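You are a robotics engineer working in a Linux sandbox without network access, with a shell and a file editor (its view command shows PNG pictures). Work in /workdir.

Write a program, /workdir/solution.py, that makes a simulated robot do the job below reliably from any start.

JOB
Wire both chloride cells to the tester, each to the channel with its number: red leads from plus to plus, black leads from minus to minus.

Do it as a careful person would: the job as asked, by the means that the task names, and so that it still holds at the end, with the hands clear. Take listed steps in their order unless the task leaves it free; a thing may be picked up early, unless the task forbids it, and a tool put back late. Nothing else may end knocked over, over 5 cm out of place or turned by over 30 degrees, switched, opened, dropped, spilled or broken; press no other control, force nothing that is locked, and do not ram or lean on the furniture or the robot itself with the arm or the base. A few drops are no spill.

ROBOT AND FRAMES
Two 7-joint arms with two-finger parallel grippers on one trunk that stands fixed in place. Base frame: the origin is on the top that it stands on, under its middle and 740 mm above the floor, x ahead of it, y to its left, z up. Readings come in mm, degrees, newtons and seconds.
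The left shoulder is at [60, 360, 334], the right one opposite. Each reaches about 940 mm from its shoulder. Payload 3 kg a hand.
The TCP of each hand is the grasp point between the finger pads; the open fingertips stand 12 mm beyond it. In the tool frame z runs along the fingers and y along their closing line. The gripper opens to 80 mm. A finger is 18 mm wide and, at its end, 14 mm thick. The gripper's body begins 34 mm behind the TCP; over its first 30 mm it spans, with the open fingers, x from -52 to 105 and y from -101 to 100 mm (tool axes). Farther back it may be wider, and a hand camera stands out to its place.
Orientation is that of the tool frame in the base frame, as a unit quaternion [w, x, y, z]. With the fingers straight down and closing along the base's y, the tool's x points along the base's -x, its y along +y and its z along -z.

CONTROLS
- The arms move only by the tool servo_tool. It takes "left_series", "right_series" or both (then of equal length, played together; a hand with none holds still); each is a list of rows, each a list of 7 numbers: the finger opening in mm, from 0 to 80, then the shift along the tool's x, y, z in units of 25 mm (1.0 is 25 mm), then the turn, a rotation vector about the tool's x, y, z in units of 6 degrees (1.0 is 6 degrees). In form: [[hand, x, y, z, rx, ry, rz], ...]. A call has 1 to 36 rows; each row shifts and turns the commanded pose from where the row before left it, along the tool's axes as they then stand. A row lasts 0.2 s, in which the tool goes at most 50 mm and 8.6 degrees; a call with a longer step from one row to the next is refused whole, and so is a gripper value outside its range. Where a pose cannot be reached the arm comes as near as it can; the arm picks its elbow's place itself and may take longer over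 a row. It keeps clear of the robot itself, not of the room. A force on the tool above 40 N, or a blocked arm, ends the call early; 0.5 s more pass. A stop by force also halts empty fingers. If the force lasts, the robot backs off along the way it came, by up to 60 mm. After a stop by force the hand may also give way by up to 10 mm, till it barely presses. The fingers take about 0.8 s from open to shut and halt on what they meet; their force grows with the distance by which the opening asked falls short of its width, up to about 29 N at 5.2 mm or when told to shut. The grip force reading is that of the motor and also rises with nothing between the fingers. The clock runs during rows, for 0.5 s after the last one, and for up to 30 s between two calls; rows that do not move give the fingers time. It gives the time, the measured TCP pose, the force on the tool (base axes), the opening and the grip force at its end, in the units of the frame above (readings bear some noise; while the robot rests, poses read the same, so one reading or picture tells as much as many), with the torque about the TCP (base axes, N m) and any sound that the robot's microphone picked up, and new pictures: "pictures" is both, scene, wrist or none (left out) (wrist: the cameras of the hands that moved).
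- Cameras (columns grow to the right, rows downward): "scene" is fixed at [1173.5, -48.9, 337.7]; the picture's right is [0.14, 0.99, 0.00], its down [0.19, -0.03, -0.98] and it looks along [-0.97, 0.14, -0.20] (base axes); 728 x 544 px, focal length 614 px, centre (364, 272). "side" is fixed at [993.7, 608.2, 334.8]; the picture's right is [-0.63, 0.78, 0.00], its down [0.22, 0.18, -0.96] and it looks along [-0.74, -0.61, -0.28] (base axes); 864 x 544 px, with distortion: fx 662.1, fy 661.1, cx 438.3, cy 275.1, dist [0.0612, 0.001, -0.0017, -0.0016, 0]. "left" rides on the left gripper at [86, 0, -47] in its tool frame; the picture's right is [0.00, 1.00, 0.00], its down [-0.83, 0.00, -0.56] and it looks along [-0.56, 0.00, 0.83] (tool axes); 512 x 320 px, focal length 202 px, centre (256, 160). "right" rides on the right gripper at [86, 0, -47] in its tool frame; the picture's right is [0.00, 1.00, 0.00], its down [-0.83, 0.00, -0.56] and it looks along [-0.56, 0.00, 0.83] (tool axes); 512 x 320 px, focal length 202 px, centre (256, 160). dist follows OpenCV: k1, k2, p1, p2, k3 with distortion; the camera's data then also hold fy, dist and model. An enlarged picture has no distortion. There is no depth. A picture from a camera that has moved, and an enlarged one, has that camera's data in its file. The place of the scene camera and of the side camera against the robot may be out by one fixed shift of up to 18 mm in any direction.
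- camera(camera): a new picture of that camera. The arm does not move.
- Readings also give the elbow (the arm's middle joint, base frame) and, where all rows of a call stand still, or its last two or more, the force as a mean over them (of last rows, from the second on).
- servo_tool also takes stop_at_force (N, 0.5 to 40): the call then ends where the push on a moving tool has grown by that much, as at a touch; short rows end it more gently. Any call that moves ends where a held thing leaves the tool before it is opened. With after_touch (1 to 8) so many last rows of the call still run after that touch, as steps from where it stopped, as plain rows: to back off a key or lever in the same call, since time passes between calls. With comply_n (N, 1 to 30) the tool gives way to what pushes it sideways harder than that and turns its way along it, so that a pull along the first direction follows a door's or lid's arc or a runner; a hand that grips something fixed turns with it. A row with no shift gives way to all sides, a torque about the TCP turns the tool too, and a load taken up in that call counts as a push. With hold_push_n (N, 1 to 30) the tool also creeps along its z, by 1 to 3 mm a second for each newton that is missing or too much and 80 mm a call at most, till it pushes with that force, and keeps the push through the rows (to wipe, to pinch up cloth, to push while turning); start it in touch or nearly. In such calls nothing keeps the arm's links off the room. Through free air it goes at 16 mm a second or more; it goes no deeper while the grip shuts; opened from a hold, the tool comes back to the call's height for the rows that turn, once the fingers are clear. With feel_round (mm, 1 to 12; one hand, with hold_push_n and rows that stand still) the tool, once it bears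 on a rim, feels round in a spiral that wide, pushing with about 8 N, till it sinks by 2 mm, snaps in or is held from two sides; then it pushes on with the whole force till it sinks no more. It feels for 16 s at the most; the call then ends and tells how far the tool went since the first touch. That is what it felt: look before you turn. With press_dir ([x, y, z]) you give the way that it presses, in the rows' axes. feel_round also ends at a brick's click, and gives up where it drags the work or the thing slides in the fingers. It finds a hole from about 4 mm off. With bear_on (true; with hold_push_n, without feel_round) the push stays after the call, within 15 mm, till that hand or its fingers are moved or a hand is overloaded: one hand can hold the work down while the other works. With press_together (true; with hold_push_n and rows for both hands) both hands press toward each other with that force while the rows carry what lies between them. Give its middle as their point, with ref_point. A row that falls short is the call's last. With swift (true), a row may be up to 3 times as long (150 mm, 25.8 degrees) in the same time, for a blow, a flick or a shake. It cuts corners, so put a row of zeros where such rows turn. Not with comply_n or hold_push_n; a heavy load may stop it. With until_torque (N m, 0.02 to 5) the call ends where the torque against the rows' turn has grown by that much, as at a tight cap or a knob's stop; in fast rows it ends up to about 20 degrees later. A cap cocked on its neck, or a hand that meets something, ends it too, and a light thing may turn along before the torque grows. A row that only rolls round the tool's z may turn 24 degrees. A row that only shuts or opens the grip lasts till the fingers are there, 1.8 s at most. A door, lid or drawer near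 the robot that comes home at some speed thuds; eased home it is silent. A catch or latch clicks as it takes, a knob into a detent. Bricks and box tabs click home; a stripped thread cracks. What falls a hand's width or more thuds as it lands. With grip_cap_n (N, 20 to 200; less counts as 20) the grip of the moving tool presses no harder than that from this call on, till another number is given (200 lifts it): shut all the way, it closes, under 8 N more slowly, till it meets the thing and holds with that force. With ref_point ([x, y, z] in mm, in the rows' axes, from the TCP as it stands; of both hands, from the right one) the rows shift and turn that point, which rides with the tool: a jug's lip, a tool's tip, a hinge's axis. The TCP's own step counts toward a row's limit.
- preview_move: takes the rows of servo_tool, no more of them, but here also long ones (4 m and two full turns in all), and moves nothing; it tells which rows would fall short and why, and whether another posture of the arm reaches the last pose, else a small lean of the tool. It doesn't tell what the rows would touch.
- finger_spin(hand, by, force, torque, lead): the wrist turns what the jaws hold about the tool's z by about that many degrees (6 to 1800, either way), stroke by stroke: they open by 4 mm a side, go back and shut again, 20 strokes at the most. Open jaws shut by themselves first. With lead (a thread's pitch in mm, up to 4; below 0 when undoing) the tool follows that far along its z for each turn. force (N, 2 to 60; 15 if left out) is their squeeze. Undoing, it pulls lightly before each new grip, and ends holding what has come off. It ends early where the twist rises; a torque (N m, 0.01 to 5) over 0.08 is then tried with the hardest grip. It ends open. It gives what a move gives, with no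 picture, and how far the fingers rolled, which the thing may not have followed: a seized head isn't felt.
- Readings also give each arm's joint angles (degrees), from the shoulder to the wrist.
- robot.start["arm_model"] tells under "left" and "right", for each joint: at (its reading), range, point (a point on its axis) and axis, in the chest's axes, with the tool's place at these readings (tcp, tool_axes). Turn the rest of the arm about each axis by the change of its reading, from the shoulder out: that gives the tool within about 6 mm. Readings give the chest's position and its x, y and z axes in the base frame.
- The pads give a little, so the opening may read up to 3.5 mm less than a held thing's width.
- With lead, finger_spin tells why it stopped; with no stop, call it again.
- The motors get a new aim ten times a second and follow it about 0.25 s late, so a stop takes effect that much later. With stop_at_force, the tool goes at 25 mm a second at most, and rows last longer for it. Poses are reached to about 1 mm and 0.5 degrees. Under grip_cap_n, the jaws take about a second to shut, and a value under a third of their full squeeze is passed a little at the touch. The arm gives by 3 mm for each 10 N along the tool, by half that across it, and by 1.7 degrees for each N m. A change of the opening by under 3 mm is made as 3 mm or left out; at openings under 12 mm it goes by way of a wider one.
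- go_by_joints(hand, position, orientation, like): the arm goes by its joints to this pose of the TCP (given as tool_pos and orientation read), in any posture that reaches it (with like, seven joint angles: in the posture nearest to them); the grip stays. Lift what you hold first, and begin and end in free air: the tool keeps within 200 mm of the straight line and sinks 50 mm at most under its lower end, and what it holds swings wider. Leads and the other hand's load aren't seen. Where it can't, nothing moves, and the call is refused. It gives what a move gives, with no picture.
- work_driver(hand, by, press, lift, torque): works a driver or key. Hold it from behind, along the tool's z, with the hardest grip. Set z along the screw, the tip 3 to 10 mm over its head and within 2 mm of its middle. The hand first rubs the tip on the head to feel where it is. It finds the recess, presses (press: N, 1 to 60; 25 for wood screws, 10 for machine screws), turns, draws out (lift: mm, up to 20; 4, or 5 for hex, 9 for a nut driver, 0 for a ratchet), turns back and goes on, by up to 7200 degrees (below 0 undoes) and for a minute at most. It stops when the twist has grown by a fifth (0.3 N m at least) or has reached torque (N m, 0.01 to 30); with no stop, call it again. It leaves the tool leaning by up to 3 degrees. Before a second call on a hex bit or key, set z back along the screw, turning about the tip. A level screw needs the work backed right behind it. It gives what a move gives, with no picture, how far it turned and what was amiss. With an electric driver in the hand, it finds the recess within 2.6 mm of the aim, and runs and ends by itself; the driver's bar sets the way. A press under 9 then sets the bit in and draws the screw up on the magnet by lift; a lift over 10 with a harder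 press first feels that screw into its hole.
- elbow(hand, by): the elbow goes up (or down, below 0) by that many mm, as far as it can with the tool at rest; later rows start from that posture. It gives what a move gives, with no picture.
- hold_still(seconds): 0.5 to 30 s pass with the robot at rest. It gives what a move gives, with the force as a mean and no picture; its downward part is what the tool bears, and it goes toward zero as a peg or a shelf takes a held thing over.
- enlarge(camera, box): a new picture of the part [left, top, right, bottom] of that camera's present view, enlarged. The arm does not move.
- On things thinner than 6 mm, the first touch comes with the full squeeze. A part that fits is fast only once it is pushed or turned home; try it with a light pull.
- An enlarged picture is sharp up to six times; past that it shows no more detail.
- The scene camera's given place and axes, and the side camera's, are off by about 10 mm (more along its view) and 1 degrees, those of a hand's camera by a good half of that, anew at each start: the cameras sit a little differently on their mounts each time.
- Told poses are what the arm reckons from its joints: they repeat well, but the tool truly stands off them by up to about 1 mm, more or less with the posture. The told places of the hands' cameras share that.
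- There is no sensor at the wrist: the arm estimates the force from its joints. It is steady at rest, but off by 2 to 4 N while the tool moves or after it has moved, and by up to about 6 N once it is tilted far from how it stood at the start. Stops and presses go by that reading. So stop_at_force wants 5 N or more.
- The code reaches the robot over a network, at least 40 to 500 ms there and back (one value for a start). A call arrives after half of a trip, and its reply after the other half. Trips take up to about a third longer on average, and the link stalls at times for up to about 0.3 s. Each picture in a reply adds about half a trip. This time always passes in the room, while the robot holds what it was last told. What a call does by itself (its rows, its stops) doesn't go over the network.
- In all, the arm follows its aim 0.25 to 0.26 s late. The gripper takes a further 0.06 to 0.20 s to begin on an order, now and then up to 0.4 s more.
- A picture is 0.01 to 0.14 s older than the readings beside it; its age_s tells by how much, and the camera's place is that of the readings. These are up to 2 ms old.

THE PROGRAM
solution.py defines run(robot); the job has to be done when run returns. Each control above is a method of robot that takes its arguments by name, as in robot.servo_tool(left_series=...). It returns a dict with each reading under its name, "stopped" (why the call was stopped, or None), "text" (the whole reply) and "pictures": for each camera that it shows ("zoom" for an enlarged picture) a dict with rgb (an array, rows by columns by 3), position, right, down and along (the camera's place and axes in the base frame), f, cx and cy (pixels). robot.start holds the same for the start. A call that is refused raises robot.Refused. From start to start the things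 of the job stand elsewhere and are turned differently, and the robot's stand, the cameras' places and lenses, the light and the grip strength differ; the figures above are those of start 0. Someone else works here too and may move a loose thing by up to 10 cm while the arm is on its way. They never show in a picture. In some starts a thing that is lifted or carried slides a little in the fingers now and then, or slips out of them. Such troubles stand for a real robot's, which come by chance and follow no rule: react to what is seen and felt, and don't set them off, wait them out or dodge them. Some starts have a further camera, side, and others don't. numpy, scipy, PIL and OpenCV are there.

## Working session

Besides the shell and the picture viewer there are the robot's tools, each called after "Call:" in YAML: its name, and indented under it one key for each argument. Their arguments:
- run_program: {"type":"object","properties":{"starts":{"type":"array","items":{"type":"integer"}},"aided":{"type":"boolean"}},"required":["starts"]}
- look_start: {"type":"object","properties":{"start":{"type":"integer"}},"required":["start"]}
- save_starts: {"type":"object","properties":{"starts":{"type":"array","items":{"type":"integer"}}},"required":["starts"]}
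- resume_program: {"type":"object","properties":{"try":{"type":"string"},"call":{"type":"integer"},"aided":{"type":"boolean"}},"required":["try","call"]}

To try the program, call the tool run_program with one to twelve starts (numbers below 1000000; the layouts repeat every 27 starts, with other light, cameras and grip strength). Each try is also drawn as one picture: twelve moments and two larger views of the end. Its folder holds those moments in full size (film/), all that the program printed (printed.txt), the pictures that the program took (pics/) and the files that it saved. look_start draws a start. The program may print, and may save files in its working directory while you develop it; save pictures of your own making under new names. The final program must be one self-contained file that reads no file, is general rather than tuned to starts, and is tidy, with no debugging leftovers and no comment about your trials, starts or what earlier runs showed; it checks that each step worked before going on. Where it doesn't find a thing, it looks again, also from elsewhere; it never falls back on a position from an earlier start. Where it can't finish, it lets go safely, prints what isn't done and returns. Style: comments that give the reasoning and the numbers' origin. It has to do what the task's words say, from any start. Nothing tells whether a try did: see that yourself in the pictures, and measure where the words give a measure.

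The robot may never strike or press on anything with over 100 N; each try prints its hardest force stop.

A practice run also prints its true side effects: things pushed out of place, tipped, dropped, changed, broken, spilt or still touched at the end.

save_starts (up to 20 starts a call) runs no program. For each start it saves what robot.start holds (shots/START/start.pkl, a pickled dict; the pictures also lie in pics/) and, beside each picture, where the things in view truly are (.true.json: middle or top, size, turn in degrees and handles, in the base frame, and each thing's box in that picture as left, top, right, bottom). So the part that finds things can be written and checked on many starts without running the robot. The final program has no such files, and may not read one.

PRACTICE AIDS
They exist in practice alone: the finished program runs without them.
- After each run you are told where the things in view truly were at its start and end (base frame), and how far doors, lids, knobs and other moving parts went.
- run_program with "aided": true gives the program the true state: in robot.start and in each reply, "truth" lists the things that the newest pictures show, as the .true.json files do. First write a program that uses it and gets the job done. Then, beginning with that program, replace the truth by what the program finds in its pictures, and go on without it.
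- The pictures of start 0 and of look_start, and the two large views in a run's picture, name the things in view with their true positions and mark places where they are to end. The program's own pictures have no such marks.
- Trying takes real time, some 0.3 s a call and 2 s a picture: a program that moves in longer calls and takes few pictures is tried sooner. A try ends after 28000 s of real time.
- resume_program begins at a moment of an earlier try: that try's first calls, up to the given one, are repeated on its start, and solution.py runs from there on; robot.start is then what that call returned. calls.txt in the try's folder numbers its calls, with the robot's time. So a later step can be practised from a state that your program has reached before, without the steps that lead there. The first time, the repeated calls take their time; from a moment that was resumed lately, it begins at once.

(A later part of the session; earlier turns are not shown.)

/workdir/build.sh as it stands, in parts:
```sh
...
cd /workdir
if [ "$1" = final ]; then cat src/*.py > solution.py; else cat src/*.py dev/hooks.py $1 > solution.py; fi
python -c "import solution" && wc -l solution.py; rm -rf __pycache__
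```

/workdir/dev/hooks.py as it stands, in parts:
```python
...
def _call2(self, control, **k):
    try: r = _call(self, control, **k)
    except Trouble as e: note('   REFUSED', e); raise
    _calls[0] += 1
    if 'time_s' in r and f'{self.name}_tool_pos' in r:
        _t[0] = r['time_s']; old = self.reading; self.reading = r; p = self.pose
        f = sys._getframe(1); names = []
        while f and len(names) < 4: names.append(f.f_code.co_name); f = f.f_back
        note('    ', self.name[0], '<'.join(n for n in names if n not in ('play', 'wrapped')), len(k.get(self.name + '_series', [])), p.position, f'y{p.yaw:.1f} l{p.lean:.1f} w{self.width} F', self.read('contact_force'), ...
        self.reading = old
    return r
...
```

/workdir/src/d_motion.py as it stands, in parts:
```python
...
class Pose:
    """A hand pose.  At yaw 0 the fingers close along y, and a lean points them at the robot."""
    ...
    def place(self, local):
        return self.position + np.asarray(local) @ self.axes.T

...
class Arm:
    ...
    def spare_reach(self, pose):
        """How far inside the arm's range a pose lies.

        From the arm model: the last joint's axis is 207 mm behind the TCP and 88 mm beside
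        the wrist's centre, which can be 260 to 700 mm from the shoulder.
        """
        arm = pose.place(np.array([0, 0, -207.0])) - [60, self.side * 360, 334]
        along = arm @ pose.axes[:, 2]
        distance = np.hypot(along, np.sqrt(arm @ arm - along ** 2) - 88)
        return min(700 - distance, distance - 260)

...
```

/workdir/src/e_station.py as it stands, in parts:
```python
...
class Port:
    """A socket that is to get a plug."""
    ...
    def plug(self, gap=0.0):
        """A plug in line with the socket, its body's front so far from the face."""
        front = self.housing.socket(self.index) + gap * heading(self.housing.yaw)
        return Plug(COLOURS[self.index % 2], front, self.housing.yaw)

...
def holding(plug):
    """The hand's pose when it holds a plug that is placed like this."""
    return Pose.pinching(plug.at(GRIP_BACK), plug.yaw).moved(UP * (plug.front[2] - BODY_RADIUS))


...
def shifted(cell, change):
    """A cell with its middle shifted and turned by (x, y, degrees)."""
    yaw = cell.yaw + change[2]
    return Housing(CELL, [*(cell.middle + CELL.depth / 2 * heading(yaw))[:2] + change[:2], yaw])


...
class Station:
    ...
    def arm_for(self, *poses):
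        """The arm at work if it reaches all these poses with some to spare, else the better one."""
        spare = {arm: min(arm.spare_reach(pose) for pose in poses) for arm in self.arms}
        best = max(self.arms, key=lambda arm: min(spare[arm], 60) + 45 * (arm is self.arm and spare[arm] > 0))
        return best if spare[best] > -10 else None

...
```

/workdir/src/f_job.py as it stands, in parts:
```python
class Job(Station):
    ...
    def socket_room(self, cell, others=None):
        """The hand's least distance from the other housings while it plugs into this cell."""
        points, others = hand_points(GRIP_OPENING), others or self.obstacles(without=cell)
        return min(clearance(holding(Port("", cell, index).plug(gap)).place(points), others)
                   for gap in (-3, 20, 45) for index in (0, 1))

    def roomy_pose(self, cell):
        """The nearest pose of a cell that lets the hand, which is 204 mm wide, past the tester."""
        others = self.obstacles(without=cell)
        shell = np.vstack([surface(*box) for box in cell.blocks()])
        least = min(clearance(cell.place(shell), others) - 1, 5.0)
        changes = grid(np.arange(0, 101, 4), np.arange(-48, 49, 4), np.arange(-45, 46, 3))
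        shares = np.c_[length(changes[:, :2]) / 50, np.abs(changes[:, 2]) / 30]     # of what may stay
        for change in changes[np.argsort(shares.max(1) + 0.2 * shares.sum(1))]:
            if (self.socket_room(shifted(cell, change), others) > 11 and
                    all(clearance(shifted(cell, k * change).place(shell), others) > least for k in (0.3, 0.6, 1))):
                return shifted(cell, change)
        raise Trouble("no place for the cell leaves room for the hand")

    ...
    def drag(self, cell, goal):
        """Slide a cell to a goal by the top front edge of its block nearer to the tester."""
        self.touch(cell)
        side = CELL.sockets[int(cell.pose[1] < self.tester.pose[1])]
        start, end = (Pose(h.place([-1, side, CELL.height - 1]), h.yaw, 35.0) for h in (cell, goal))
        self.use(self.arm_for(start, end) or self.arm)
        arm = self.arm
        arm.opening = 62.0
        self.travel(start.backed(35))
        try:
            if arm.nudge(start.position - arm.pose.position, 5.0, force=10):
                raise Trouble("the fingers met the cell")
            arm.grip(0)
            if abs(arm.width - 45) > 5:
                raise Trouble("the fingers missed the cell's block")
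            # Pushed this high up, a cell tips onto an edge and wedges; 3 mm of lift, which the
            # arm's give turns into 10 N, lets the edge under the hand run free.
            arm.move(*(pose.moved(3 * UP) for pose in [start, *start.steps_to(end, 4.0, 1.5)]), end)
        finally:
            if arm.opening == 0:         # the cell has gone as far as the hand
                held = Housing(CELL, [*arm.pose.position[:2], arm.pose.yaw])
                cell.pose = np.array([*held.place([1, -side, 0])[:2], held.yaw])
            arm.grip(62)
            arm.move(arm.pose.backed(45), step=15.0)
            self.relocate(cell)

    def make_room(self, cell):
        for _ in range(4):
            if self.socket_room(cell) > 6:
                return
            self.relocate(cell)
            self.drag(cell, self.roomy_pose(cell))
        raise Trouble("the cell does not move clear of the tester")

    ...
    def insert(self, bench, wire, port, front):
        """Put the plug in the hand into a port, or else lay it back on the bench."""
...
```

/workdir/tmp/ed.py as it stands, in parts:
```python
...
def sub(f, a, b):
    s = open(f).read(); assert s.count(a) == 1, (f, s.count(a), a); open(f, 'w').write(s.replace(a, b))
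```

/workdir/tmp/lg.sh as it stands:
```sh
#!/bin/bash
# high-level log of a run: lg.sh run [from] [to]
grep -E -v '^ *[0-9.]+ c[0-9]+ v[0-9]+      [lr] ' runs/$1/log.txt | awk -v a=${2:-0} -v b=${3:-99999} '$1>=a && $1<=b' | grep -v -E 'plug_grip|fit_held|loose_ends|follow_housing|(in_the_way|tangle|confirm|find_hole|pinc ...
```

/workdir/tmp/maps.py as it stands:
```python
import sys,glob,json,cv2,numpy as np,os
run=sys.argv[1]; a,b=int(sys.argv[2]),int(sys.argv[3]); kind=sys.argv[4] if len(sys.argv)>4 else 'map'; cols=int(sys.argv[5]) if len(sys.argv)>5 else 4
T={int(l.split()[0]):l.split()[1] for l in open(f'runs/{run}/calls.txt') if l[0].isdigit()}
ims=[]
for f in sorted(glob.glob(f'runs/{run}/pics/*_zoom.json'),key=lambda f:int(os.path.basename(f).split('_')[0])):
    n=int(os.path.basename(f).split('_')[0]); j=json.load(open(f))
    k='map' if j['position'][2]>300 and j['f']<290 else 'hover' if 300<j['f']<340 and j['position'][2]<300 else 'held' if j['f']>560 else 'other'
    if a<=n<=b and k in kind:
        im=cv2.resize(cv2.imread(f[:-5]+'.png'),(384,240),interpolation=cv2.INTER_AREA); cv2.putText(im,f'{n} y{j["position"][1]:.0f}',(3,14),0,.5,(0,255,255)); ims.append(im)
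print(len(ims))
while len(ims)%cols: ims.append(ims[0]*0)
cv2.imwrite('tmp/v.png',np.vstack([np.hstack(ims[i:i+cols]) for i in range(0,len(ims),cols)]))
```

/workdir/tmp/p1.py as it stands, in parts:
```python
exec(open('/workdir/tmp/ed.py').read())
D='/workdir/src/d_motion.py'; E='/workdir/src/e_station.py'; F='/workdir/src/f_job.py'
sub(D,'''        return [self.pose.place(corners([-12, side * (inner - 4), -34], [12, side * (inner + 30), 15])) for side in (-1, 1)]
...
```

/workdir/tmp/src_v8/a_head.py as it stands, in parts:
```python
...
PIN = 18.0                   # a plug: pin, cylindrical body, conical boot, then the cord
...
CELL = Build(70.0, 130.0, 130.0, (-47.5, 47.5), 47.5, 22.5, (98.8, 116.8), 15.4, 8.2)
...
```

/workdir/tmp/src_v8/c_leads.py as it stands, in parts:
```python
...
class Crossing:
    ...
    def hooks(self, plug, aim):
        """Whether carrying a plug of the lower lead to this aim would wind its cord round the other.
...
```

```bash
cd /workdir && cat tmp/ed.py && python - <<'E'
import sys; sys.path.insert(0,'tmp')
from ed import sub
sub('src/d_motion.py','''        the wrist's centre, which can be 260 to 700 mm from the shoulder.''','''        the wrist's centre, which can be 235 to 700 mm from the shoulder with 10 mm in hand.''')
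sub('src/d_motion.py','distance - 260)','distance - 235)')
sub('src/f_job.py','''    def roomy_pose(self, cell):
        """The nearest pose of a cell that lets the hand, which is 204 mm wide, past the tester."""
''','''    def within_reach(self, cell):
        return all(self.arm_for(*(holding(Port("", cell, index).plug(gap)) for gap in (0, PIN + 42))) for index in (0, 1))

    def roomy_pose(self, cell):
        """The nearest pose of a cell within reach that lets the hand, which is 204 mm wide, past the tester."""
''')
sub('src/f_job.py','''            if (self.socket_room(shifted(cell, change), others) > 11 and
''','''            if (self.within_reach(shifted(cell, change)) and self.socket_room(shifted(cell, change), others) > 11 and
''')
sub('src/f_job.py','''        start, end = (Pose(h.place([-1, side, CELL.height - 1]), h.yaw, 35.0) for h in (cell, goal))
''','''        for lean in (35.0, 45.0, 55.0):      # more lean takes the wrist away from the shoulder
            start, end = (Pose(h.place([-1, side, CELL.height - 1]), h.yaw, lean) for h in (cell, goal))
            if self.arm_for(start, end):
                break
''')
sub('src/f_job.py','''            if self.socket_room(cell) > 6:
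''','''            if self.socket_room(cell) > 6 and self.within_reach(cell):
''')
sub('dev/hooks.py','''    _calls[0] += 1
''','''    _calls[0] += 1
    if _t[0] > 1150: raise SystemError('too long')
''')
E
./build.sh
```

```text
import re
def sub(f, a, b):
    s = open(f).read(); assert s.count(a) == 1, (f, s.count(a), a); open(f, 'w').write(s.replace(a, b))
1900 solution.py
```

Call:
run_program:
  starts: [22,49,76,23,50,77,104,131]
  aided: true

```text
start 22: the program ran to its end; ended at 595 s after 327 calls; force stops 0; side effects: none; picture: runs/032_start22/film.png
truly, at the start (base frame, mm): black lead middle [458.0, -318.0, 3.0]; black plug middle [335.0, -330.0, 7.0], turned 65.0 degrees; black plug middle [388.0, -218.0, 7.0], turned 65.0 degrees; red lead middle [526.0, -10.0, 3.0]; red plug middle [443.0, -100.0, 7.0], turned 107.0 degrees; red plug middle [407.0, 19.0, 7.0], turned 107.0 degrees; black lead middle [541.0, 177.0, 3.0]; black plug middle [445.0, 97.0, 7.0], turned 98.0 degrees; black plug middle [428.0, 223.0, 7.0], turned 98.0 degrees; red lead middle [589.0, 162.0, 1.0]; red plug middle [471.0, 168.0, 6.0], turned 58.0 degrees; red plug middle [527.0, 268.0, 7.0], turned 58.0 degrees; chloride cell middle [249.0, 325.0, 72.0], turned 79.0 degrees
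truly, at the end (base frame, mm): black lead middle [353.0, -181.0, 25.0]; black plug middle [225.0, -267.0, 45.0], turned 67.0 degrees; black plug middle [326.0, -49.0, 45.0], turned 90.0 degrees; red lead middle [382.0, -104.0, 26.0]; red plug middle [262.0, -180.0, 45.0], turned 67.0 degrees; red plug middle [326.0, 13.0, 45.0], turned 90.0 degrees; black lead middle [423.0, 173.0, 23.0]; black plug middle [326.0, 87.0, 45.0], turned 90.0 degrees; black plug middle [323.0, 269.0, 45.0], turned 83.0 degrees; red lead middle [424.0, 250.0, 25.0]; red plug middle [326.0, 149.0, 45.0], turned 90.0 degrees; red plug middle [335.0, 364.0, 45.0], turned 83.0 degrees; chloride cell middle [254.0, 326.0, 72.0], turned 83.0 degrees
connect: the right hand was stopped: stopped in row 3 (right hand): the held thing left the tool; the commanded pose is now the measured one
Both cells are wired to their channels.

start 49: the program ran to its end; ended at 644 s after 380 calls; force stops 0; side effects: none; picture: runs/032_start49/film.png
truly, at the start (base frame, mm): black lead middle [458.0, -318.0, 3.0]; black plug middle [335.0, -330.0, 7.0], turned 65.0 degrees; black plug middle [388.0, -218.0, 7.0], turned 65.0 degrees; red lead middle [526.0, -10.0, 3.0]; red plug middle [443.0, -100.0, 7.0], turned 107.0 degrees; red plug middle [407.0, 19.0, 7.0], turned 107.0 degrees; black lead middle [541.0, 177.0, 3.0]; black plug middle [445.0, 97.0, 7.0], turned 98.0 degrees; black plug middle [428.0, 223.0, 7.0], turned 98.0 degrees; red lead middle [589.0, 162.0, 1.0]; red plug middle [471.0, 168.0, 6.0], turned 58.0 degrees; red plug middle [527.0, 268.0, 7.0], turned 58.0 degrees; chloride cell middle [249.0, 325.0, 72.0], turned 79.0 degrees
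truly, at the end (base frame, mm): black lead middle [356.0, -180.0, 25.0]; black plug middle [228.0, -265.0, 45.0], turned 67.0 degrees; black plug middle [326.0, -49.0, 45.0], turned 90.0 degrees; red lead middle [385.0, -103.0, 26.0]; red plug middle [266.0, -178.0, 45.0], turned 67.0 degrees; red plug middle [326.0, 13.0, 45.0], turned 90.0 degrees; black lead middle [421.0, 173.0, 23.0]; black plug middle [326.0, 87.0, 45.0], turned 90.0 degrees; black plug middle [321.0, 268.0, 45.0], turned 82.0 degrees; red lead middle [423.0, 249.0, 25.0]; red plug middle [326.0, 149.0, 45.0], turned 90.0 degrees; red plug middle [333.0, 362.0, 45.0], turned 82.0 degrees; chloride cell middle [252.0, 326.0, 72.0], turned 82.0 degrees
connect: the left hand was stopped: stopped in row 7 (left hand): the held thing left the tool; the commanded pose is now the measured one
Both cells are wired to their channels.

start 76: the program ran to its end; ended at 623 s after 330 calls; force stops 0; side effects: none; picture: runs/032_start76/film.png
truly, at the start (base frame, mm): black lead middle [458.0, -318.0, 3.0]; black plug middle [335.0, -330.0, 7.0], turned 65.0 degrees; black plug middle [388.0, -218.0, 7.0], turned 65.0 degrees; red lead middle [526.0, -10.0, 3.0]; red plug middle [443.0, -100.0, 7.0], turned 107.0 degrees; red plug middle [407.0, 19.0, 7.0], turned 107.0 degrees; black lead middle [541.0, 177.0, 3.0]; black plug middle [445.0, 97.0, 7.0], turned 98.0 degrees; black plug middle [428.0, 223.0, 7.0], turned 98.0 degrees; red lead middle [589.0, 162.0, 1.0]; red plug middle [471.0, 168.0, 6.0], turned 58.0 degrees; red plug middle [527.0, 268.0, 7.0], turned 58.0 degrees; chloride cell middle [249.0, 325.0, 72.0], turned 79.0 degrees
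truly, at the end (base frame, mm): black lead middle [352.0, -181.0, 25.0]; black plug middle [224.0, -267.0, 45.0], turned 67.0 degrees; black plug middle [326.0, -49.0, 45.0], turned 90.0 degrees; red lead middle [382.0, -104.0, 26.0]; red plug middle [262.0, -180.0, 45.0], turned 66.0 degrees; red plug middle [326.0, 13.0, 45.0], turned 90.0 degrees; black lead middle [422.0, 172.0, 23.0]; black plug middle [326.0, 87.0, 45.0], turned 90.0 degrees; black plug middle [322.0, 267.0, 45.0], turned 82.0 degrees; red lead middle [424.0, 249.0, 25.0]; red plug middle [326.0, 149.0, 45.0], turned 90.0 degrees; red plug middle [335.0, 362.0, 45.0], turned 83.0 degrees; chloride cell middle [253.0, 325.0, 72.0], turned 82.0 degrees
Both cells are wired to their channels.

start 23: the program crashed; ended at 1152 s after 575 calls; force stops 1, the hardest at 40 N; side effects: none; picture: runs/032_start23/film.png
truly, at the start (base frame, mm): black lead middle [543.0, -405.0, 3.0]; black plug middle [436.0, -466.0, 7.0], turned 89.0 degrees; black plug middle [439.0, -342.0, 7.0], turned 89.0 degrees; red lead middle [549.0, -182.0, 3.0]; red plug middle [471.0, -281.0, 7.0], turned 113.0 degrees; red plug middle [432.0, -165.0, 7.0], turned 116.0 degrees; black lead middle [515.0, -83.0, 5.0]; black plug middle [397.0, -106.0, 7.0], turned 72.0 degrees; black plug middle [429.0, 2.0, 7.0], turned 74.0 degrees; red lead middle [528.0, 25.0, 3.0]; red plug middle [427.0, -44.0, 7.0], turned 91.0 degrees; red plug middle [418.0, 79.0, 7.0], turned 95.0 degrees; chloride cell middle [250.0, -411.0, 72.0], turned 92.0 degrees
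truly, at the end (base frame, mm): black lead middle [421.0, -351.0, 24.0]; black plug middle [327.0, -456.0, 45.0], turned 92.0 degrees; black plug middle [326.0, -249.0, 45.0], turned 90.0 degrees; red lead middle [424.0, -275.0, 23.0]; red plug middle [324.0, -361.0, 45.0], turned 92.0 degrees; red plug middle [326.0, -187.0, 45.0], turned 90.0 degrees; black lead middle [407.0, -5.0, 30.0]; black plug middle [327.0, -113.0, 45.0], turned 90.0 degrees; black plug middle [298.0, 76.0, 45.0], turned 97.0 degrees; red lead middle [441.0, 146.0, 21.0]; red plug middle [487.0, 102.0, 6.0], turned 174.0 degrees; red plug middle [287.0, 170.0, 45.0], turned 97.0 degrees; chloride cell middle [217.0, 114.0, 72.0], turned 97.0 degrees
connect: the fingers did not get hold of the lead
connect: the fingers did not get hold of the lead
connect: the fingers did not get hold of the lead
connect: the fingers did not get hold of the lead
connect: the fingers did not get hold of the lead
connect: the fingers did not get hold of the lead
connect: the fingers did not get hold of the lead
connect: the fingers did not get hold of the lead
connect: the fingers did not get hold of the lead
connect: the fingers did not get hold of the lead
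Traceback (most recent call last):
  File "solution.py", line 1824, in run
    undone = job.work()
  File "solution.py", line 1880, in wrapped
    try: r = fn(*a, **k)
             ~~^^^^^^^^^
  File "solution.py", line 1807, in work
    self.attempt(6, self.connect, wire)
    ~~~~~~~~~~~~^^^^^^^^^^^^^^^^^^^^^^^
  File "solution.py", line 1748, in attempt
    step(*arguments)
    ~~~~^^^^^^^^^^^^
  File "solution.py", line 1796, in connect
    self.advance(wire)
    ~~~~~~~~~~~~^^^^^^
  File "solution.py", line 1783, in advance
    return self.plug_in(bench, wire, plug)
           ~~~~~~~~~~~~^^^^^^^^^^^^^^^^^^^
  File "solution.py", line 1734, in plug_in
    return self.tug(bench, wire, plug)
           ~~~~~~~~^^^^^^^^^^^^^^^^^^^
  File "solution.py", line 1880, in wrapped
    try: r = fn(*a, **k)
             ~~^^^^^^^^^
  File "solution.py", line 1524, in tug
    self.pinch(grip.pose)
    ~~~~~~~~~~^^^^^^^^^^^
  File "solution.py", line 1880, in wrapped
    try: r = fn(*a, **k)
             ~~^^^^^^^^^
  File "solution.py", line 1430, in pinch
    self.let_go(opening)
    ~~~~~~~~~~~^^^^^^^^^
  File "solution.py", line 1436, in let_go
    self.arm.move(self.arm.pose.backed(40), step=10.0)
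    ~~~~~~~~~~~~~^^^^^^^^^^^^^^^^^^^^^^^^^^^^^^^^^^^^^
  File "solution.py", line 839, in move
    stopped = self.play(rows[first:first + 36], force)
  File "solution.py", line 822, in play
    self.reading = self.call(self.robot.servo_tool, **{f"{self.name}_series": series}, **options)
                   ~~~~~~~~~^^^^^^^^^^^^^^^^^^^^^^^^^^^^^^^^^^^^^^^^^^^^^^^^^^^^^^^^^^^^^^^^^^^^^
  File "solution.py", line 1841, in _call2
    if _t[0] > 1150: raise SystemError('too long')
                     ^^^^^^^^^^^^^^^^^^^^^^^^^^^^^
SystemError: too long

start 50: the program ran to its end; ended at 783 s after 362 calls; force stops 0; side effects: none; picture: runs/032_start50/film.png
truly, at the start (base frame, mm): black lead middle [543.0, -405.0, 3.0]; black plug middle [436.0, -466.0, 7.0], turned 89.0 degrees; black plug middle [439.0, -342.0, 7.0], turned 89.0 degrees; red lead middle [549.0, -182.0, 3.0]; red plug middle [471.0, -281.0, 7.0], turned 113.0 degrees; red plug middle [432.0, -165.0, 7.0], turned 116.0 degrees; black lead middle [515.0, -83.0, 5.0]; black plug middle [397.0, -106.0, 7.0], turned 72.0 degrees; black plug middle [429.0, 2.0, 7.0], turned 74.0 degrees; red lead middle [528.0, 25.0, 3.0]; red plug middle [427.0, -44.0, 7.0], turned 91.0 degrees; red plug middle [418.0, 79.0, 7.0], turned 95.0 degrees; chloride cell middle [250.0, -411.0, 72.0], turned 92.0 degrees; chloride cell middle [213.0, 117.0, 72.0], turned 94.0 degrees
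truly, at the end (base frame, mm): black lead middle [420.0, -352.0, 21.0]; black plug middle [327.0, -456.0, 45.0], turned 92.0 degrees; black plug middle [326.0, -249.0, 45.0], turned 90.0 degrees; red lead middle [423.0, -266.0, 23.0]; red plug middle [324.0, -361.0, 45.0], turned 92.0 degrees; red plug middle [326.0, -187.0, 45.0], turned 90.0 degrees; black lead middle [405.0, -8.0, 26.0]; black plug middle [326.0, -113.0, 45.0], turned 90.0 degrees; black plug middle [294.0, 81.0, 45.0], turned 97.0 degrees; red lead middle [391.0, 69.0, 24.0]; red plug middle [326.0, -51.0, 45.0], turned 90.0 degrees; red plug middle [283.0, 175.0, 45.0], turned 96.0 degrees; chloride cell middle [250.0, -411.0, 72.0], turned 92.0 degrees
Both cells are wired to their channels.

start 77: the program ran to its end; ended at 945 s after 426 calls; force stops 0; side effects: none; picture: runs/032_start77/film.png
truly, at the start (base frame, mm): black lead middle [543.0, -405.0, 3.0]; black plug middle [436.0, -466.0, 7.0], turned 89.0 degrees; black plug middle [439.0, -342.0, 7.0], turned 89.0 degrees; red lead middle [549.0, -182.0, 3.0]; red plug middle [471.0, -281.0, 7.0], turned 113.0 degrees; red plug middle [432.0, -165.0, 7.0], turned 116.0 degrees; black lead middle [515.0, -83.0, 5.0]; black plug middle [397.0, -106.0, 7.0], turned 72.0 degrees; black plug middle [429.0, 2.0, 7.0], turned 74.0 degrees; red lead middle [528.0, 25.0, 3.0]; red plug middle [427.0, -44.0, 7.0], turned 91.0 degrees; red plug middle [418.0, 79.0, 7.0], turned 95.0 degrees; chloride cell middle [250.0, -411.0, 72.0], turned 92.0 degrees
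truly, at the end (base frame, mm): black lead middle [421.0, -351.0, 24.0]; black plug middle [327.0, -456.0, 45.0], turned 92.0 degrees; black plug middle [326.0, -249.0, 45.0], turned 90.0 degrees; red lead middle [424.0, -274.0, 24.0]; red plug middle [324.0, -361.0, 45.0], turned 92.0 degrees; red plug middle [326.0, -187.0, 45.0], turned 90.0 degrees; black lead middle [406.0, -12.0, 26.0]; black plug middle [326.0, -113.0, 45.0], turned 90.0 degrees; black plug middle [296.0, 81.0, 45.0], turned 96.0 degrees; red lead middle [387.0, 78.0, 23.0]; red plug middle [326.0, -51.0, 45.0], turned 90.0 degrees; red plug middle [285.0, 175.0, 45.0], turned 96.0 degrees; chloride cell middle [250.0, -411.0, 72.0], turned 92.0 degrees
connect: the right hand was stopped: stopped in row 2 (right hand): the held thing left the tool; the commanded pose is now the measured one
connect: there is no free place for a plug
connect: there is no free place for a plug
connect: there is no free place for a plug
connect: there is no free place for a plug
connect: there is no free place for a plug
Both cells are wired to their channels.

start 104: the program ran to its end; ended at 914 s after 449 calls; force stops 0; side effects: none; picture: runs/032_start104/film.png
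truly, at the start (base frame, mm): black lead middle [543.0, -406.0, 3.0]; black plug middle [436.0, -466.0, 7.0], turned 89.0 degrees; black plug middle [438.0, -342.0, 7.0], turned 89.0 degrees; red lead middle [549.0, -182.0, 3.0]; red plug middle [471.0, -281.0, 7.0], turned 113.0 degrees; red plug middle [431.0, -165.0, 7.0], turned 116.0 degrees; black lead middle [515.0, -83.0, 5.0]; black plug middle [397.0, -106.0, 7.0], turned 72.0 degrees; black plug middle [429.0, 2.0, 7.0], turned 74.0 degrees; red lead middle [528.0, 25.0, 3.0]; red plug middle [427.0, -45.0, 7.0], turned 91.0 degrees; red plug middle [418.0, 79.0, 7.0], turned 94.0 degrees; chloride cell middle [250.0, -411.0, 72.0], turned 92.0 degrees
truly, at the end (base frame, mm): black lead middle [420.0, -351.0, 23.0]; black plug middle [327.0, -456.0, 45.0], turned 92.0 degrees; black plug middle [326.0, -249.0, 45.0], turned 90.0 degrees; red lead middle [424.0, -273.0, 25.0]; red plug middle [324.0, -361.0, 45.0], turned 92.0 degrees; red plug middle [326.0, -187.0, 45.0], turned 90.0 degrees; black lead middle [402.0, -5.0, 21.0]; black plug middle [326.0, -113.0, 45.0], turned 90.0 degrees; black plug middle [296.0, 77.0, 45.0], turned 96.0 degrees; red lead middle [386.0, 76.0, 31.0]; red plug middle [326.0, -51.0, 45.0], turned -89.0 degrees; red plug middle [287.0, 172.0, 45.0], turned 96.0 degrees; chloride cell middle [250.0, -411.0, 72.0], turned 92.0 degrees
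connect: the fingers did not get hold of the lead
connect: the fingers did not get hold of the lead
connect: the fingers did not get hold of the lead
connect: the fingers did not get hold of the lead
Both cells are wired to their channels.

start 131: the program crashed; ended at 1158 s after 621 calls; force stops 3, the hardest at 40 N; side effects: none; picture: runs/032_start131/film.png
truly, at the start (base frame, mm): black lead middle [543.0, -405.0, 3.0]; black plug middle [436.0, -466.0, 7.0], turned 89.0 degrees; black plug middle [439.0, -342.0, 7.0], turned 89.0 degrees; red lead middle [549.0, -182.0, 3.0]; red plug middle [471.0, -281.0, 7.0], turned 113.0 degrees; red plug middle [432.0, -165.0, 7.0], turned 116.0 degrees; black lead middle [515.0, -83.0, 5.0]; black plug middle [397.0, -106.0, 7.0], turned 72.0 degrees; black plug middle [429.0, 2.0, 7.0], turned 74.0 degrees; red lead middle [528.0, 25.0, 3.0]; red plug middle [427.0, -44.0, 7.0], turned 91.0 degrees; red plug middle [418.0, 79.0, 7.0], turned 95.0 degrees; chloride cell middle [250.0, -411.0, 72.0], turned 92.0 degrees; chloride cell middle [213.0, 117.0, 72.0], turned 94.0 degrees
truly, at the end (base frame, mm): black lead middle [420.0, -351.0, 21.0]; black plug middle [327.0, -456.0, 45.0], turned 92.0 degrees; black plug middle [326.0, -249.0, 45.0], turned 90.0 degrees; red lead middle [424.0, -267.0, 23.0]; red plug middle [324.0, -361.0, 45.0], turned 92.0 degrees; red plug middle [326.0, -187.0, 45.0], turned 90.0 degrees; black lead middle [477.0, -56.0, 14.0]; black plug middle [326.0, -113.0, 45.0], turned 90.0 degrees; black plug middle [508.0, 108.0, 6.0], turned 9.0 degrees; red lead middle [436.0, 7.0, 40.0]; red plug middle [468.0, 2.0, 7.0], turned 60.0 degrees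; red plug middle [336.0, 85.0, 45.0], turned 56.0 degrees; chloride cell middle [246.0, 89.0, 72.0], turned 55.0 degrees; chloride cell middle [250.0, -411.0, 72.0], turned 92.0 degrees
 recent call last):
  File "solution.py", line 1247, in drag
    if arm.nudge(start.position - arm.pose.position, 5.0, force=10):
       ~~~~~~~~~^^^^^^^^^^^^^^^^^^^^^^^^^^^^^^^^^^^^^^^^^^^^^^^^^^^
  File "solution.py", line 856, in nudge
    return bool(self.play([[*shift @ self.axes / 25 / count, 0, 0, 0]] * count, force))
                ~~~~~~~~~^^^^^^^^^^^^^^^^^^^^^^^^^^^^^^^^^^^^^^^^^^^^^^^^^^^^^^^^^^^^^
  File "solution.py", line 822, in play
    self.reading = self.call(self.robot.servo_tool, **{f"{self.name}_series": series}, **options)
                   ~~~~~~~~~^^^^^^^^^^^^^^^^^^^^^^^^^^^^^^^^^^^^^^^^^^^^^^^^^^^^^^^^^^^^^^^^^^^^^
  File "solution.py", line 1841, in _call2
    if _t[0] > 1150: raise SystemError('too long')
                     ^^^^^^^^^^^^^^^^^^^^^^^^^^^^^
SystemError: too long

During handling of the above exception, another exception occurred:

Traceback (most recent call last):
  File "solution.py", line 1824, in run
    undone = job.work()
  File "solution.py", line 1880, in wrapped
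    try: r = fn(*a, **k)
             ~~^^^^^^^^^
  File "solution.py", line 1807, in work
    self.attempt(6, self.connect, wire)
    ~~~~~~~~~~~~^^^^^^^^^^^^^^^^^^^^^^^
  File "solution.py", line 1748, in attempt
    step(*arguments)
    ~~~~^^^^^^^^^^^^
  File "solution.py", line 1796, in connect
    self.advance(wire)
    ~~~~~~~~~~~~^^^^^^
  File "solution.py", line 1775, in advance
    self.make_room(wire.cell)
    ~~~~~~~~~~~~~~^^^^^^^^^^^
  File "solution.py", line 1268, in make_room
    self.drag(cell, self.roomy_pose(cell))
    ~~~~~~~~~^^^^^^^^^^^^^^^^^^^^^^^^^^^^^
  File "solution.py", line 1880, in wrapped
    try: r = fn(*a, **k)
             ~~^^^^^^^^^
  File "solution.py", line 1259, in drag
    arm.grip(62)
    ~~~~~~~~^^^^
  File "solution.py", line 868, in grip
    self.play([[0] * 6] * 3)
    ~~~~~~~~~^^^^^^^^^^^^^^^
  File "solution.py", line 822, in play
    self.reading = self.call(self.robot.servo_tool, **{f"{self.name}_series": series}, **options)
                   ~~~~~~~~~^^^^^^^^^^^^^^^^^^^^^^^^^^^^^^^^^^^^^^^^^^^^^^^^^^^^^^^^^^^^^^^^^^^^^
  File "solution.py", line 1841, in _call2
    if _t[0] > 1150: raise SystemError('too long')
                     ^^^^^^^^^^^^^^^^^^^^^^^^^^^^^
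SystemError: too long
```

```bash
cd /workdir && tmp/lg.sh 032_start50 0 2000 175 | grep -v -E 'line_up|hover_look|calibrate|find_cell|survey'
```

```text
  75.4 c42 v19 find_lead [Wire(cell 1 minus)] -> [, [Plug(b [ 423.5 -465.5] 0 s1.00), Plug(b [ 429.5 -341.5] 0 s1.00)]]
  75.4 c42 v19 choose [, Wire(cell 1 minus), [Plug(b [ 423.5 -465.5] 0 s1.00), Plug(b [ 429.5 -341.5] 0 s1.00)], None] -> Plug(b [ 429.5 -341.5] 0 s1.00)
 131.3 c67 v25 find_lead [Wire(cell 1 minus)] -> [, [Plug(b [ 426.5 -470.6] 48 s1.00)]]
 131.3 c67 v25 choose [, Wire(cell 1 minus), [Plug(b [ 426.5 -470.6] 48 s1.00)], None] -> Plug(b [ 426.5 -470.6] 48 s1.00)
 131.3 c67 v25 in_the_way [, Wire(cell 1 minus), Plug(b [ 426.5 -470.6] 48 s1.00), [Plug(b [ 426.5 -470.6] 48 s1.00)]] -> Plug(r [ 460.8 -283.6] 24 s1.00)
 134.9 c69 v26 find_lead [Wire(cell 1 plus)] -> [, [Plug(r [ 418.8 -167.6] 24 s1.00), Plug(r [ 460.8 -283.6] 24 s1.00)]]
 134.9 c69 v26 tangle [, Plug(r [ 418.8 -167.6] 24 s1.00)] -> X(red on top at [ 481.5 -138.8] LINKED)
 138.8 c71 v27 tug_grip [, Wire(cell 1 plus), Plug(r [ 420.6 -167.4] 26 s1.00)] -> Grip(Pose([ 432.8 -161.4   14.4] y26 l20) b18 y0 p0)
 138.8 c71 v27 free_place [, Wire(cell 1 plus), [ 384.2 -100.9    6.5], Grip(Pose([ 432.8 -161.4   14.4] y26 l20) b18 y0 p0), ] -> Pose([465.6 -86.9  14.4] y0 l20)
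 160.6 c78 v27 lift_off [, X(red on top at [ 481.5 -138.8] LINKED)] -> None
 163.9 c80 v28 find_lead [Wire(cell 1 minus)] -> [, [Plug(b [ 426.5 -472.6] 48 s1.00)]]
 163.9 c80 v28 choose [, Wire(cell 1 minus), [Plug(b [ 426.5 -472.6] 48 s1.00)], None] -> Plug(b [ 426.5 -472.6] 48 s1.00)
 163.9 c80 v28 in_the_way [, Wire(cell 1 minus), Plug(b [ 426.5 -472.6] 48 s1.00), [Plug(b [ 426.5 -472.6] 48 s1.00)]] -> Plug(r [ 460.8 -283.6] 24 s1.00)
 168.3 c82 v29 find_lead [Wire(cell 1 plus)] -> [, [Plug(r [ 458.8 -285.6] 24 s1.00), Plug(r [451.6 -83.9] -6 s0.99)]]
 168.3 c82 v29 tangle [, Plug(r [451.6 -83.9] -6 s0.99)] -> X(black on top at [570.3 -94.5])
 168.3 c82 v29 tangle [, Plug(r [451.6 -83.9] -6 s0.99)] -> X(black on top at [570.3 -94.5])
 168.3 c82 v29 tangle [, Plug(r [451.6 -83.9] -6 s0.99)] -> X(black on top at [570.3 -94.5])
 168.3 c82 v29 choose [, Wire(cell 1 plus), [Plug(r [ 458.8 -285.6] 24 s1.00), Plug(r [451.6 -83.9] -6 s0.99)], Plug(r [ 460.8 -283.6] 24 s1.00)] -> Plug(r [ 458.8 -285.6] 24 
 168.3 c82 v29 tangle [, Plug(r [451.6 -83.9] -6 s0.99)] -> X(black on top at [570.3 -94.5])
 175.3 c84 v30 tug_grip [, Wire(cell 1 plus), Plug(r [ 462.8 -281.6] 24 s0.99)] -> Grip(Pose([ 505.5 -263.8   14.4] y39 l20) b50 y0 p64)
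 175.3 c84 v30 free_place [, Wire(cell 1 plus), [ 462.8 -359.9], Grip(Pose([ 505.5 -263.8   14.4] y39 l20) b50 y0 p64), ] -> Pose([ 525.6 -205.9   14.4] y0 l20)
 202.3 c92 v30 tug [, Wire(cell 1 plus), Plug(r [ 462.8 -281.6] 24 s0.99)] -> None
 204.9 c94 v31 find_lead [Wire(cell 1 minus)] -> [, [Plug(b [ 429.7 -465.6] 54 s1.00)]]
 204.9 c94 v31 choose [, Wire(cell 1 minus), [Plug(b [ 429.7 -465.6] 54 s1.00)], None] -> Plug(b [ 429.7 -465.6] 54 s1.00)
 257.9 c120 v38 find_lead [Wire(cell 1 plus)] -> [, [Plug(r [ 473.5 -203.5] 0 s1.00), Plug(r [453.5 -87.5] 0 s0.99)]]
 257.9 c120 v38 tangle [, Plug(r [453.5 -87.5] 0 s0.99)] -> X(black on top at [571.3 -88.5])
 257.9 c120 v38 tangle [, Plug(r [453.5 -87.5] 0 s0.99)] -> X(black on top at [571.3 -88.5])
 257.9 c120 v38 in_the_way [, Wire(cell 1 plus), Plug(r [ 473.5 -203.5] 0 s1.00), [Plug(r [ 473.5 -203.5] 0 s1.00), Plug(r [453.5 -87.5] 0 s0.99)]] -> Plug(b [416.2   7.1] -18
 257.9 c120 v38 tangle [, Plug(r [453.5 -87.5] 0 s0.99)] -> X(black on top at [571.3 -88.5])
 257.9 c120 v38 choose [, Wire(cell 1 plus), [Plug(r [ 473.5 -203.5] 0 s1.00), Plug(r [453.5 -87.5] 0 s0.99)], None] -> Plug(r [453.5 -87.5] 0 s0.99)
 264.9 c122 v39 tangle [, Plug(r [451.  -84.9] -2 s1.00)] -> X(black on top at [571.6 -87.8])
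 321.4 c147 v44 find_lead [Wire(cell 1 plus)] -> [, [Plug(r [ 462.4 -282.3] 36 s1.00)]]
 321.4 c147 v44 tangle [, Plug(r [ 462.4 -282.3] 36 s1.00)] -> X(black on top at [ 524.5 -141.1])
 321.4 c147 v44 choose [, Wire(cell 1 plus), [Plug(r [ 462.4 -282.3] 36 s1.00)], None] -> Plug(r [ 462.4 -282.3] 36 s1.00)
 325.4 c149 v45 tangle [, Plug(r [ 462.8 -280.2] 35 s1.00)] -> X(black on top at [ 524.7 -141.3])
 325.4 c149 v45 tangle [, Plug(r [ 462.8 -280.2] 35 s1.00)] -> X(black on top at [ 524.7 -141.3])
 325.4 c149 v45 tug_grip [, Wire(cell 1 plus), Plug(r [ 462.8 -280.2] 35 s1.00)] -> Grip(Pose([ 474.  -272.4   14.4] y35 l20) b18 y0 p16)
 325.4 c149 v45 free_place [, Wire(cell 1 plus), [ 462.8 -360. ], Grip(Pose([ 474.  -272.4   14.4] y35 l20) b18 y0 p16), ] -> Pose([ 535.6 -304.    14.4] y0 l20)
 348.6 c157 v45 tug [, Wire(cell 1 plus), Plug(r [ 462.8 -280.2] 35 s1.00)] -> None
 350.9 c159 v46 find_lead [Wire(cell 1 plus)] -> [, [Plug(r [ 520.4 -314.3] 36 s1.00)]]
 350.9 c159 v46 tangle [, Plug(r [ 520.4 -314.3] 36 s1.00)] -> X(black on top at [ 521.1 -161.9])
 350.9 c159 v46 choose [, Wire(cell 1 plus), [Plug(r [ 520.4 -314.3] 36 s1.00)], None] -> Plug(r [ 520.4 -314.3] 36 s1.00)
 354.9 c161 v47 tangle [, Plug(r [ 517.6 -315.3] 36 s1.00)] -> X(black on top at [ 520.7 -162. ])
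 428.8 c195 v54 drag [H[277.4 123.6   4. ], H[281.1 127.    7. ]] -> None
 432.1 c197 v55 find_lead [Wire(channel 2 minus)] -> [, [Plug(b [424.4   7.3] -36 s1.00), Plug(b [ 373.5 -164. ] -30 s0.94)]]
 432.1 c197 v55 tangle [, Plug(b [424.4   7.3] -36 s1.00)] -> X(black on top at [490.5 -40.7])
 432.1 c197 v55 tangle [, Plug(b [424.4   7.3] -36 s1.00)] -> X(black on top at [490.5 -40.7])
 432.1 c197 v55 in_the_way [, Wire(channel 2 minus), Plug(b [424.4   7.3] -36 s1.00), [Plug(b [424.4   7.3] -36 s1.00), Plug(b [ 373.5 -164. ] -30 s0.94)]] -> Plug(r [407.5  8
 432.1 c197 v55 tangle [, Plug(b [424.4   7.3] -36 s1.00)] -> X(black on top at [490.5 -40.7])
 432.1 c197 v55 choose [, Wire(channel 2 minus), [Plug(b [424.4   7.3] -36 s1.00), Plug(b [ 373.5 -164. ] -30 s0.94)], None] -> Plug(b [ 373.5 -164. ] -30 s0.94)
 432.1 c197 v55 tangle [, Plug(b [424.4   7.3] -36 s1.00)] -> X(black on top at [490.5 -40.7])
 438.4 c199 v56 tug_grip [, Wire(channel 2 minus), Plug(b [ 377.4 -165.7] -32 s1.00)] -> Grip(Pose([ 490.4 -211.7   14.4] y24 l20) b130 y0 p138)
 438.4 c199 v56 free_place [, Wire(channel 2 minus), [ 420.  -110.9], Grip(Pose([ 490.4 -211.7   14.4] y24 l20) b130 y0 p138), ] -> Pose([ 549.6 -110.9   14.4] y0 l20)
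 467.3 c207 v56 tug [, Wire(channel 2 minus), Plug(b [ 377.4 -165.7] -32 s1.00)] -> None
 469.6 c209 v57 find_lead [Wire(channel 2 minus)] -> [, [Plug(b [440.2 -98.9] -18 s1.00), Plug(b [435.6 -25.9] -6 s0.93)]]
 469.6 c209 v57 tangle [, Plug(b [435.6 -25.9] -6 s0.93)] -> X(black on top at [502.6 -33.4])
 469.6 c209 v57 tangle [, Plug(b [435.6 -25.9] -6 s0.93)] -> X(black on top at [502.6 -33.4])
 469.6 c209 v57 tangle [, Plug(b [435.6 -25.9] -6 s0.93)] -> X(black on top at [502.6 -33.4])
 469.6 c209 v57 in_the_way [, Wire(channel 2 minus), Plug(b [435.6 -25.9] -6 s0.93), [Plug(b [440.2 -98.9] -18 s1.00), Plug(b [435.6 -25.9] -6 s0.93)]] -> Plug(r [407.5  82.5]
 469.6 c209 v57 choose [, Wire(channel 2 minus), [Plug(b [440.2 -98.9] -18 s1.00), Plug(b [435.6 -25.9] -6 s0.93)], None] -> Plug(b [440.2 -98.9] -18 s1.00)
 469.6 c209 v57 tangle [, Plug(b [435.6 -25.9] -6 s0.93)] -> X(black on top at [502.6 -33.4])
 531.5 c238 v63 find_lead [Wire(channel 2 minus)] -> [, [Plug(b [440.8   4.6] -24 s0.99)]]
 531.5 c238 v63 tangle [, Plug(b [440.8   4.6] -24 s0.99)] -> X(black on top at [508.5 -32.4])
 531.5 c238 v63 choose [, Wire(channel 2 minus), [Plug(b [440.8   4.6] -24 s0.99)], None] -> Plug(b [440.8   4.6] -24 s0.99)
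 531.5 c238 v63 in_the_way [, Wire(channel 2 minus), Plug(b [440.8   4.6] -24 s0.99), [Plug(b [440.8   4.6] -24 s0.99)]] -> Plug(r [413.8 -46.6] 12 s1.00)
 534.9 c240 v64 find_lead [Wire(channel 2 plus)] -> [, [Plug(r [415.8 -46.6] 12 s1.00), Plug(r [407.5  82.5] 0 s0.99)]]
 534.9 c240 v64 tangle [, Plug(r [415.8 -46.6] 12 s1.00)] -> X(black on top at [506.4 -31.1])
 534.9 c240 v64 tangle [, Plug(r [415.8 -46.6] 12 s1.00)] -> X(black on top at [506.4 -31.1])
 534.9 c240 v64 tangle [, Plug(r [415.8 -46.6] 12 s1.00)] -> X(black on top at [506.4 -31.1])
 534.9 c240 v64 choose [, Wire(channel 2 plus), [Plug(r [415.8 -46.6] 12 s1.00), Plug(r [407.5  82.5] 0 s0.99)], Plug(r [413.8 -46.6] 12 s1.00)] -> Plug(r [415.8 -46.6] 12 s1.
 540.7 c242 v65 tangle [, Plug(r [415.7 -45.4] 10 s1.00)] -> X(black on top at [507.5 -31.3])
 593.4 c267 v70 find_lead [Wire(channel 2 minus)] -> [, [Plug(b [426.5  45.6] -48 s1.00)]]
 593.4 c267 v70 choose [, Wire(channel 2 minus), [Plug(b [426.5  45.6] -48 s1.00)], None] -> Plug(b [426.5  45.6] -48 s1.00)
 593.4 c267 v70 in_the_way [, Wire(channel 2 minus), Plug(b [426.5  45.6] -48 s1.00), [Plug(b [426.5  45.6] -48 s1.00)]] -> Plug(r [401.8  87.6] -12 s0.99)
 593.4 c267 v70 in_the_way [, Wire(channel 2 plus), Plug(r [401.8  87.6] -12 s0.99)] -> Plug(b [426.5  45.6] -48 s1.00)
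 597.5 c269 v71 tug_grip [, Wire(channel 2 plus), Plug(r [404.8  87.2] -10 s1.00)] -> Grip(Pose([409.4  88.7  14.4] y-40 l20) b8 y-0 p0)
 597.5 c269 v71 free_place [, Wire(channel 2 plus), [420.  176.3], Grip(Pose([409.4  88.7  14.4] y-40 l20) b8 y-0 p0), ] -> Pose([427.6 162.3  14.4] y-0 l20)
 619.8 c276 v71 tug [, Wire(channel 2 plus), Plug(r [404.8  87.2] -10 s1.00)] -> None
 622.7 c278 v72 find_lead [Wire(channel 2 minus)] -> [, [Plug(b [389.4  80.5] -42 s1.00)]]
 622.7 c278 v72 choose [, Wire(channel 2 minus), [Plug(b [389.4  80.5] -42 s1.00)], None] -> Plug(b [389.4  80.5] -42 s1.00)
 679.8 c306 v79 find_lead [Wire(channel 2 plus)] -> [, [Plug(r [417.4 172.5] -42 s1.00)]]
 679.8 c306 v79 choose [, Wire(channel 2 plus), [Plug(r [417.4 172.5] -42 s1.00)], None] -> Plug(r [417.4 172.5] -42 s1.00)
 778.0 c361 v100 put_back [H[ 314.2 -407.2    2. ]] -> None
 778.0 c361 v100 put_back [H[275.8 128.4   6.9]] -> None
 778.0 c361 v100 work [] -> []
 782.5 c362 v100 ## Both cells are wired to their channels.
```

```bash
cd /workdir && python tmp/maps.py 032_start50 0 400 map 5
```

```text
20
```

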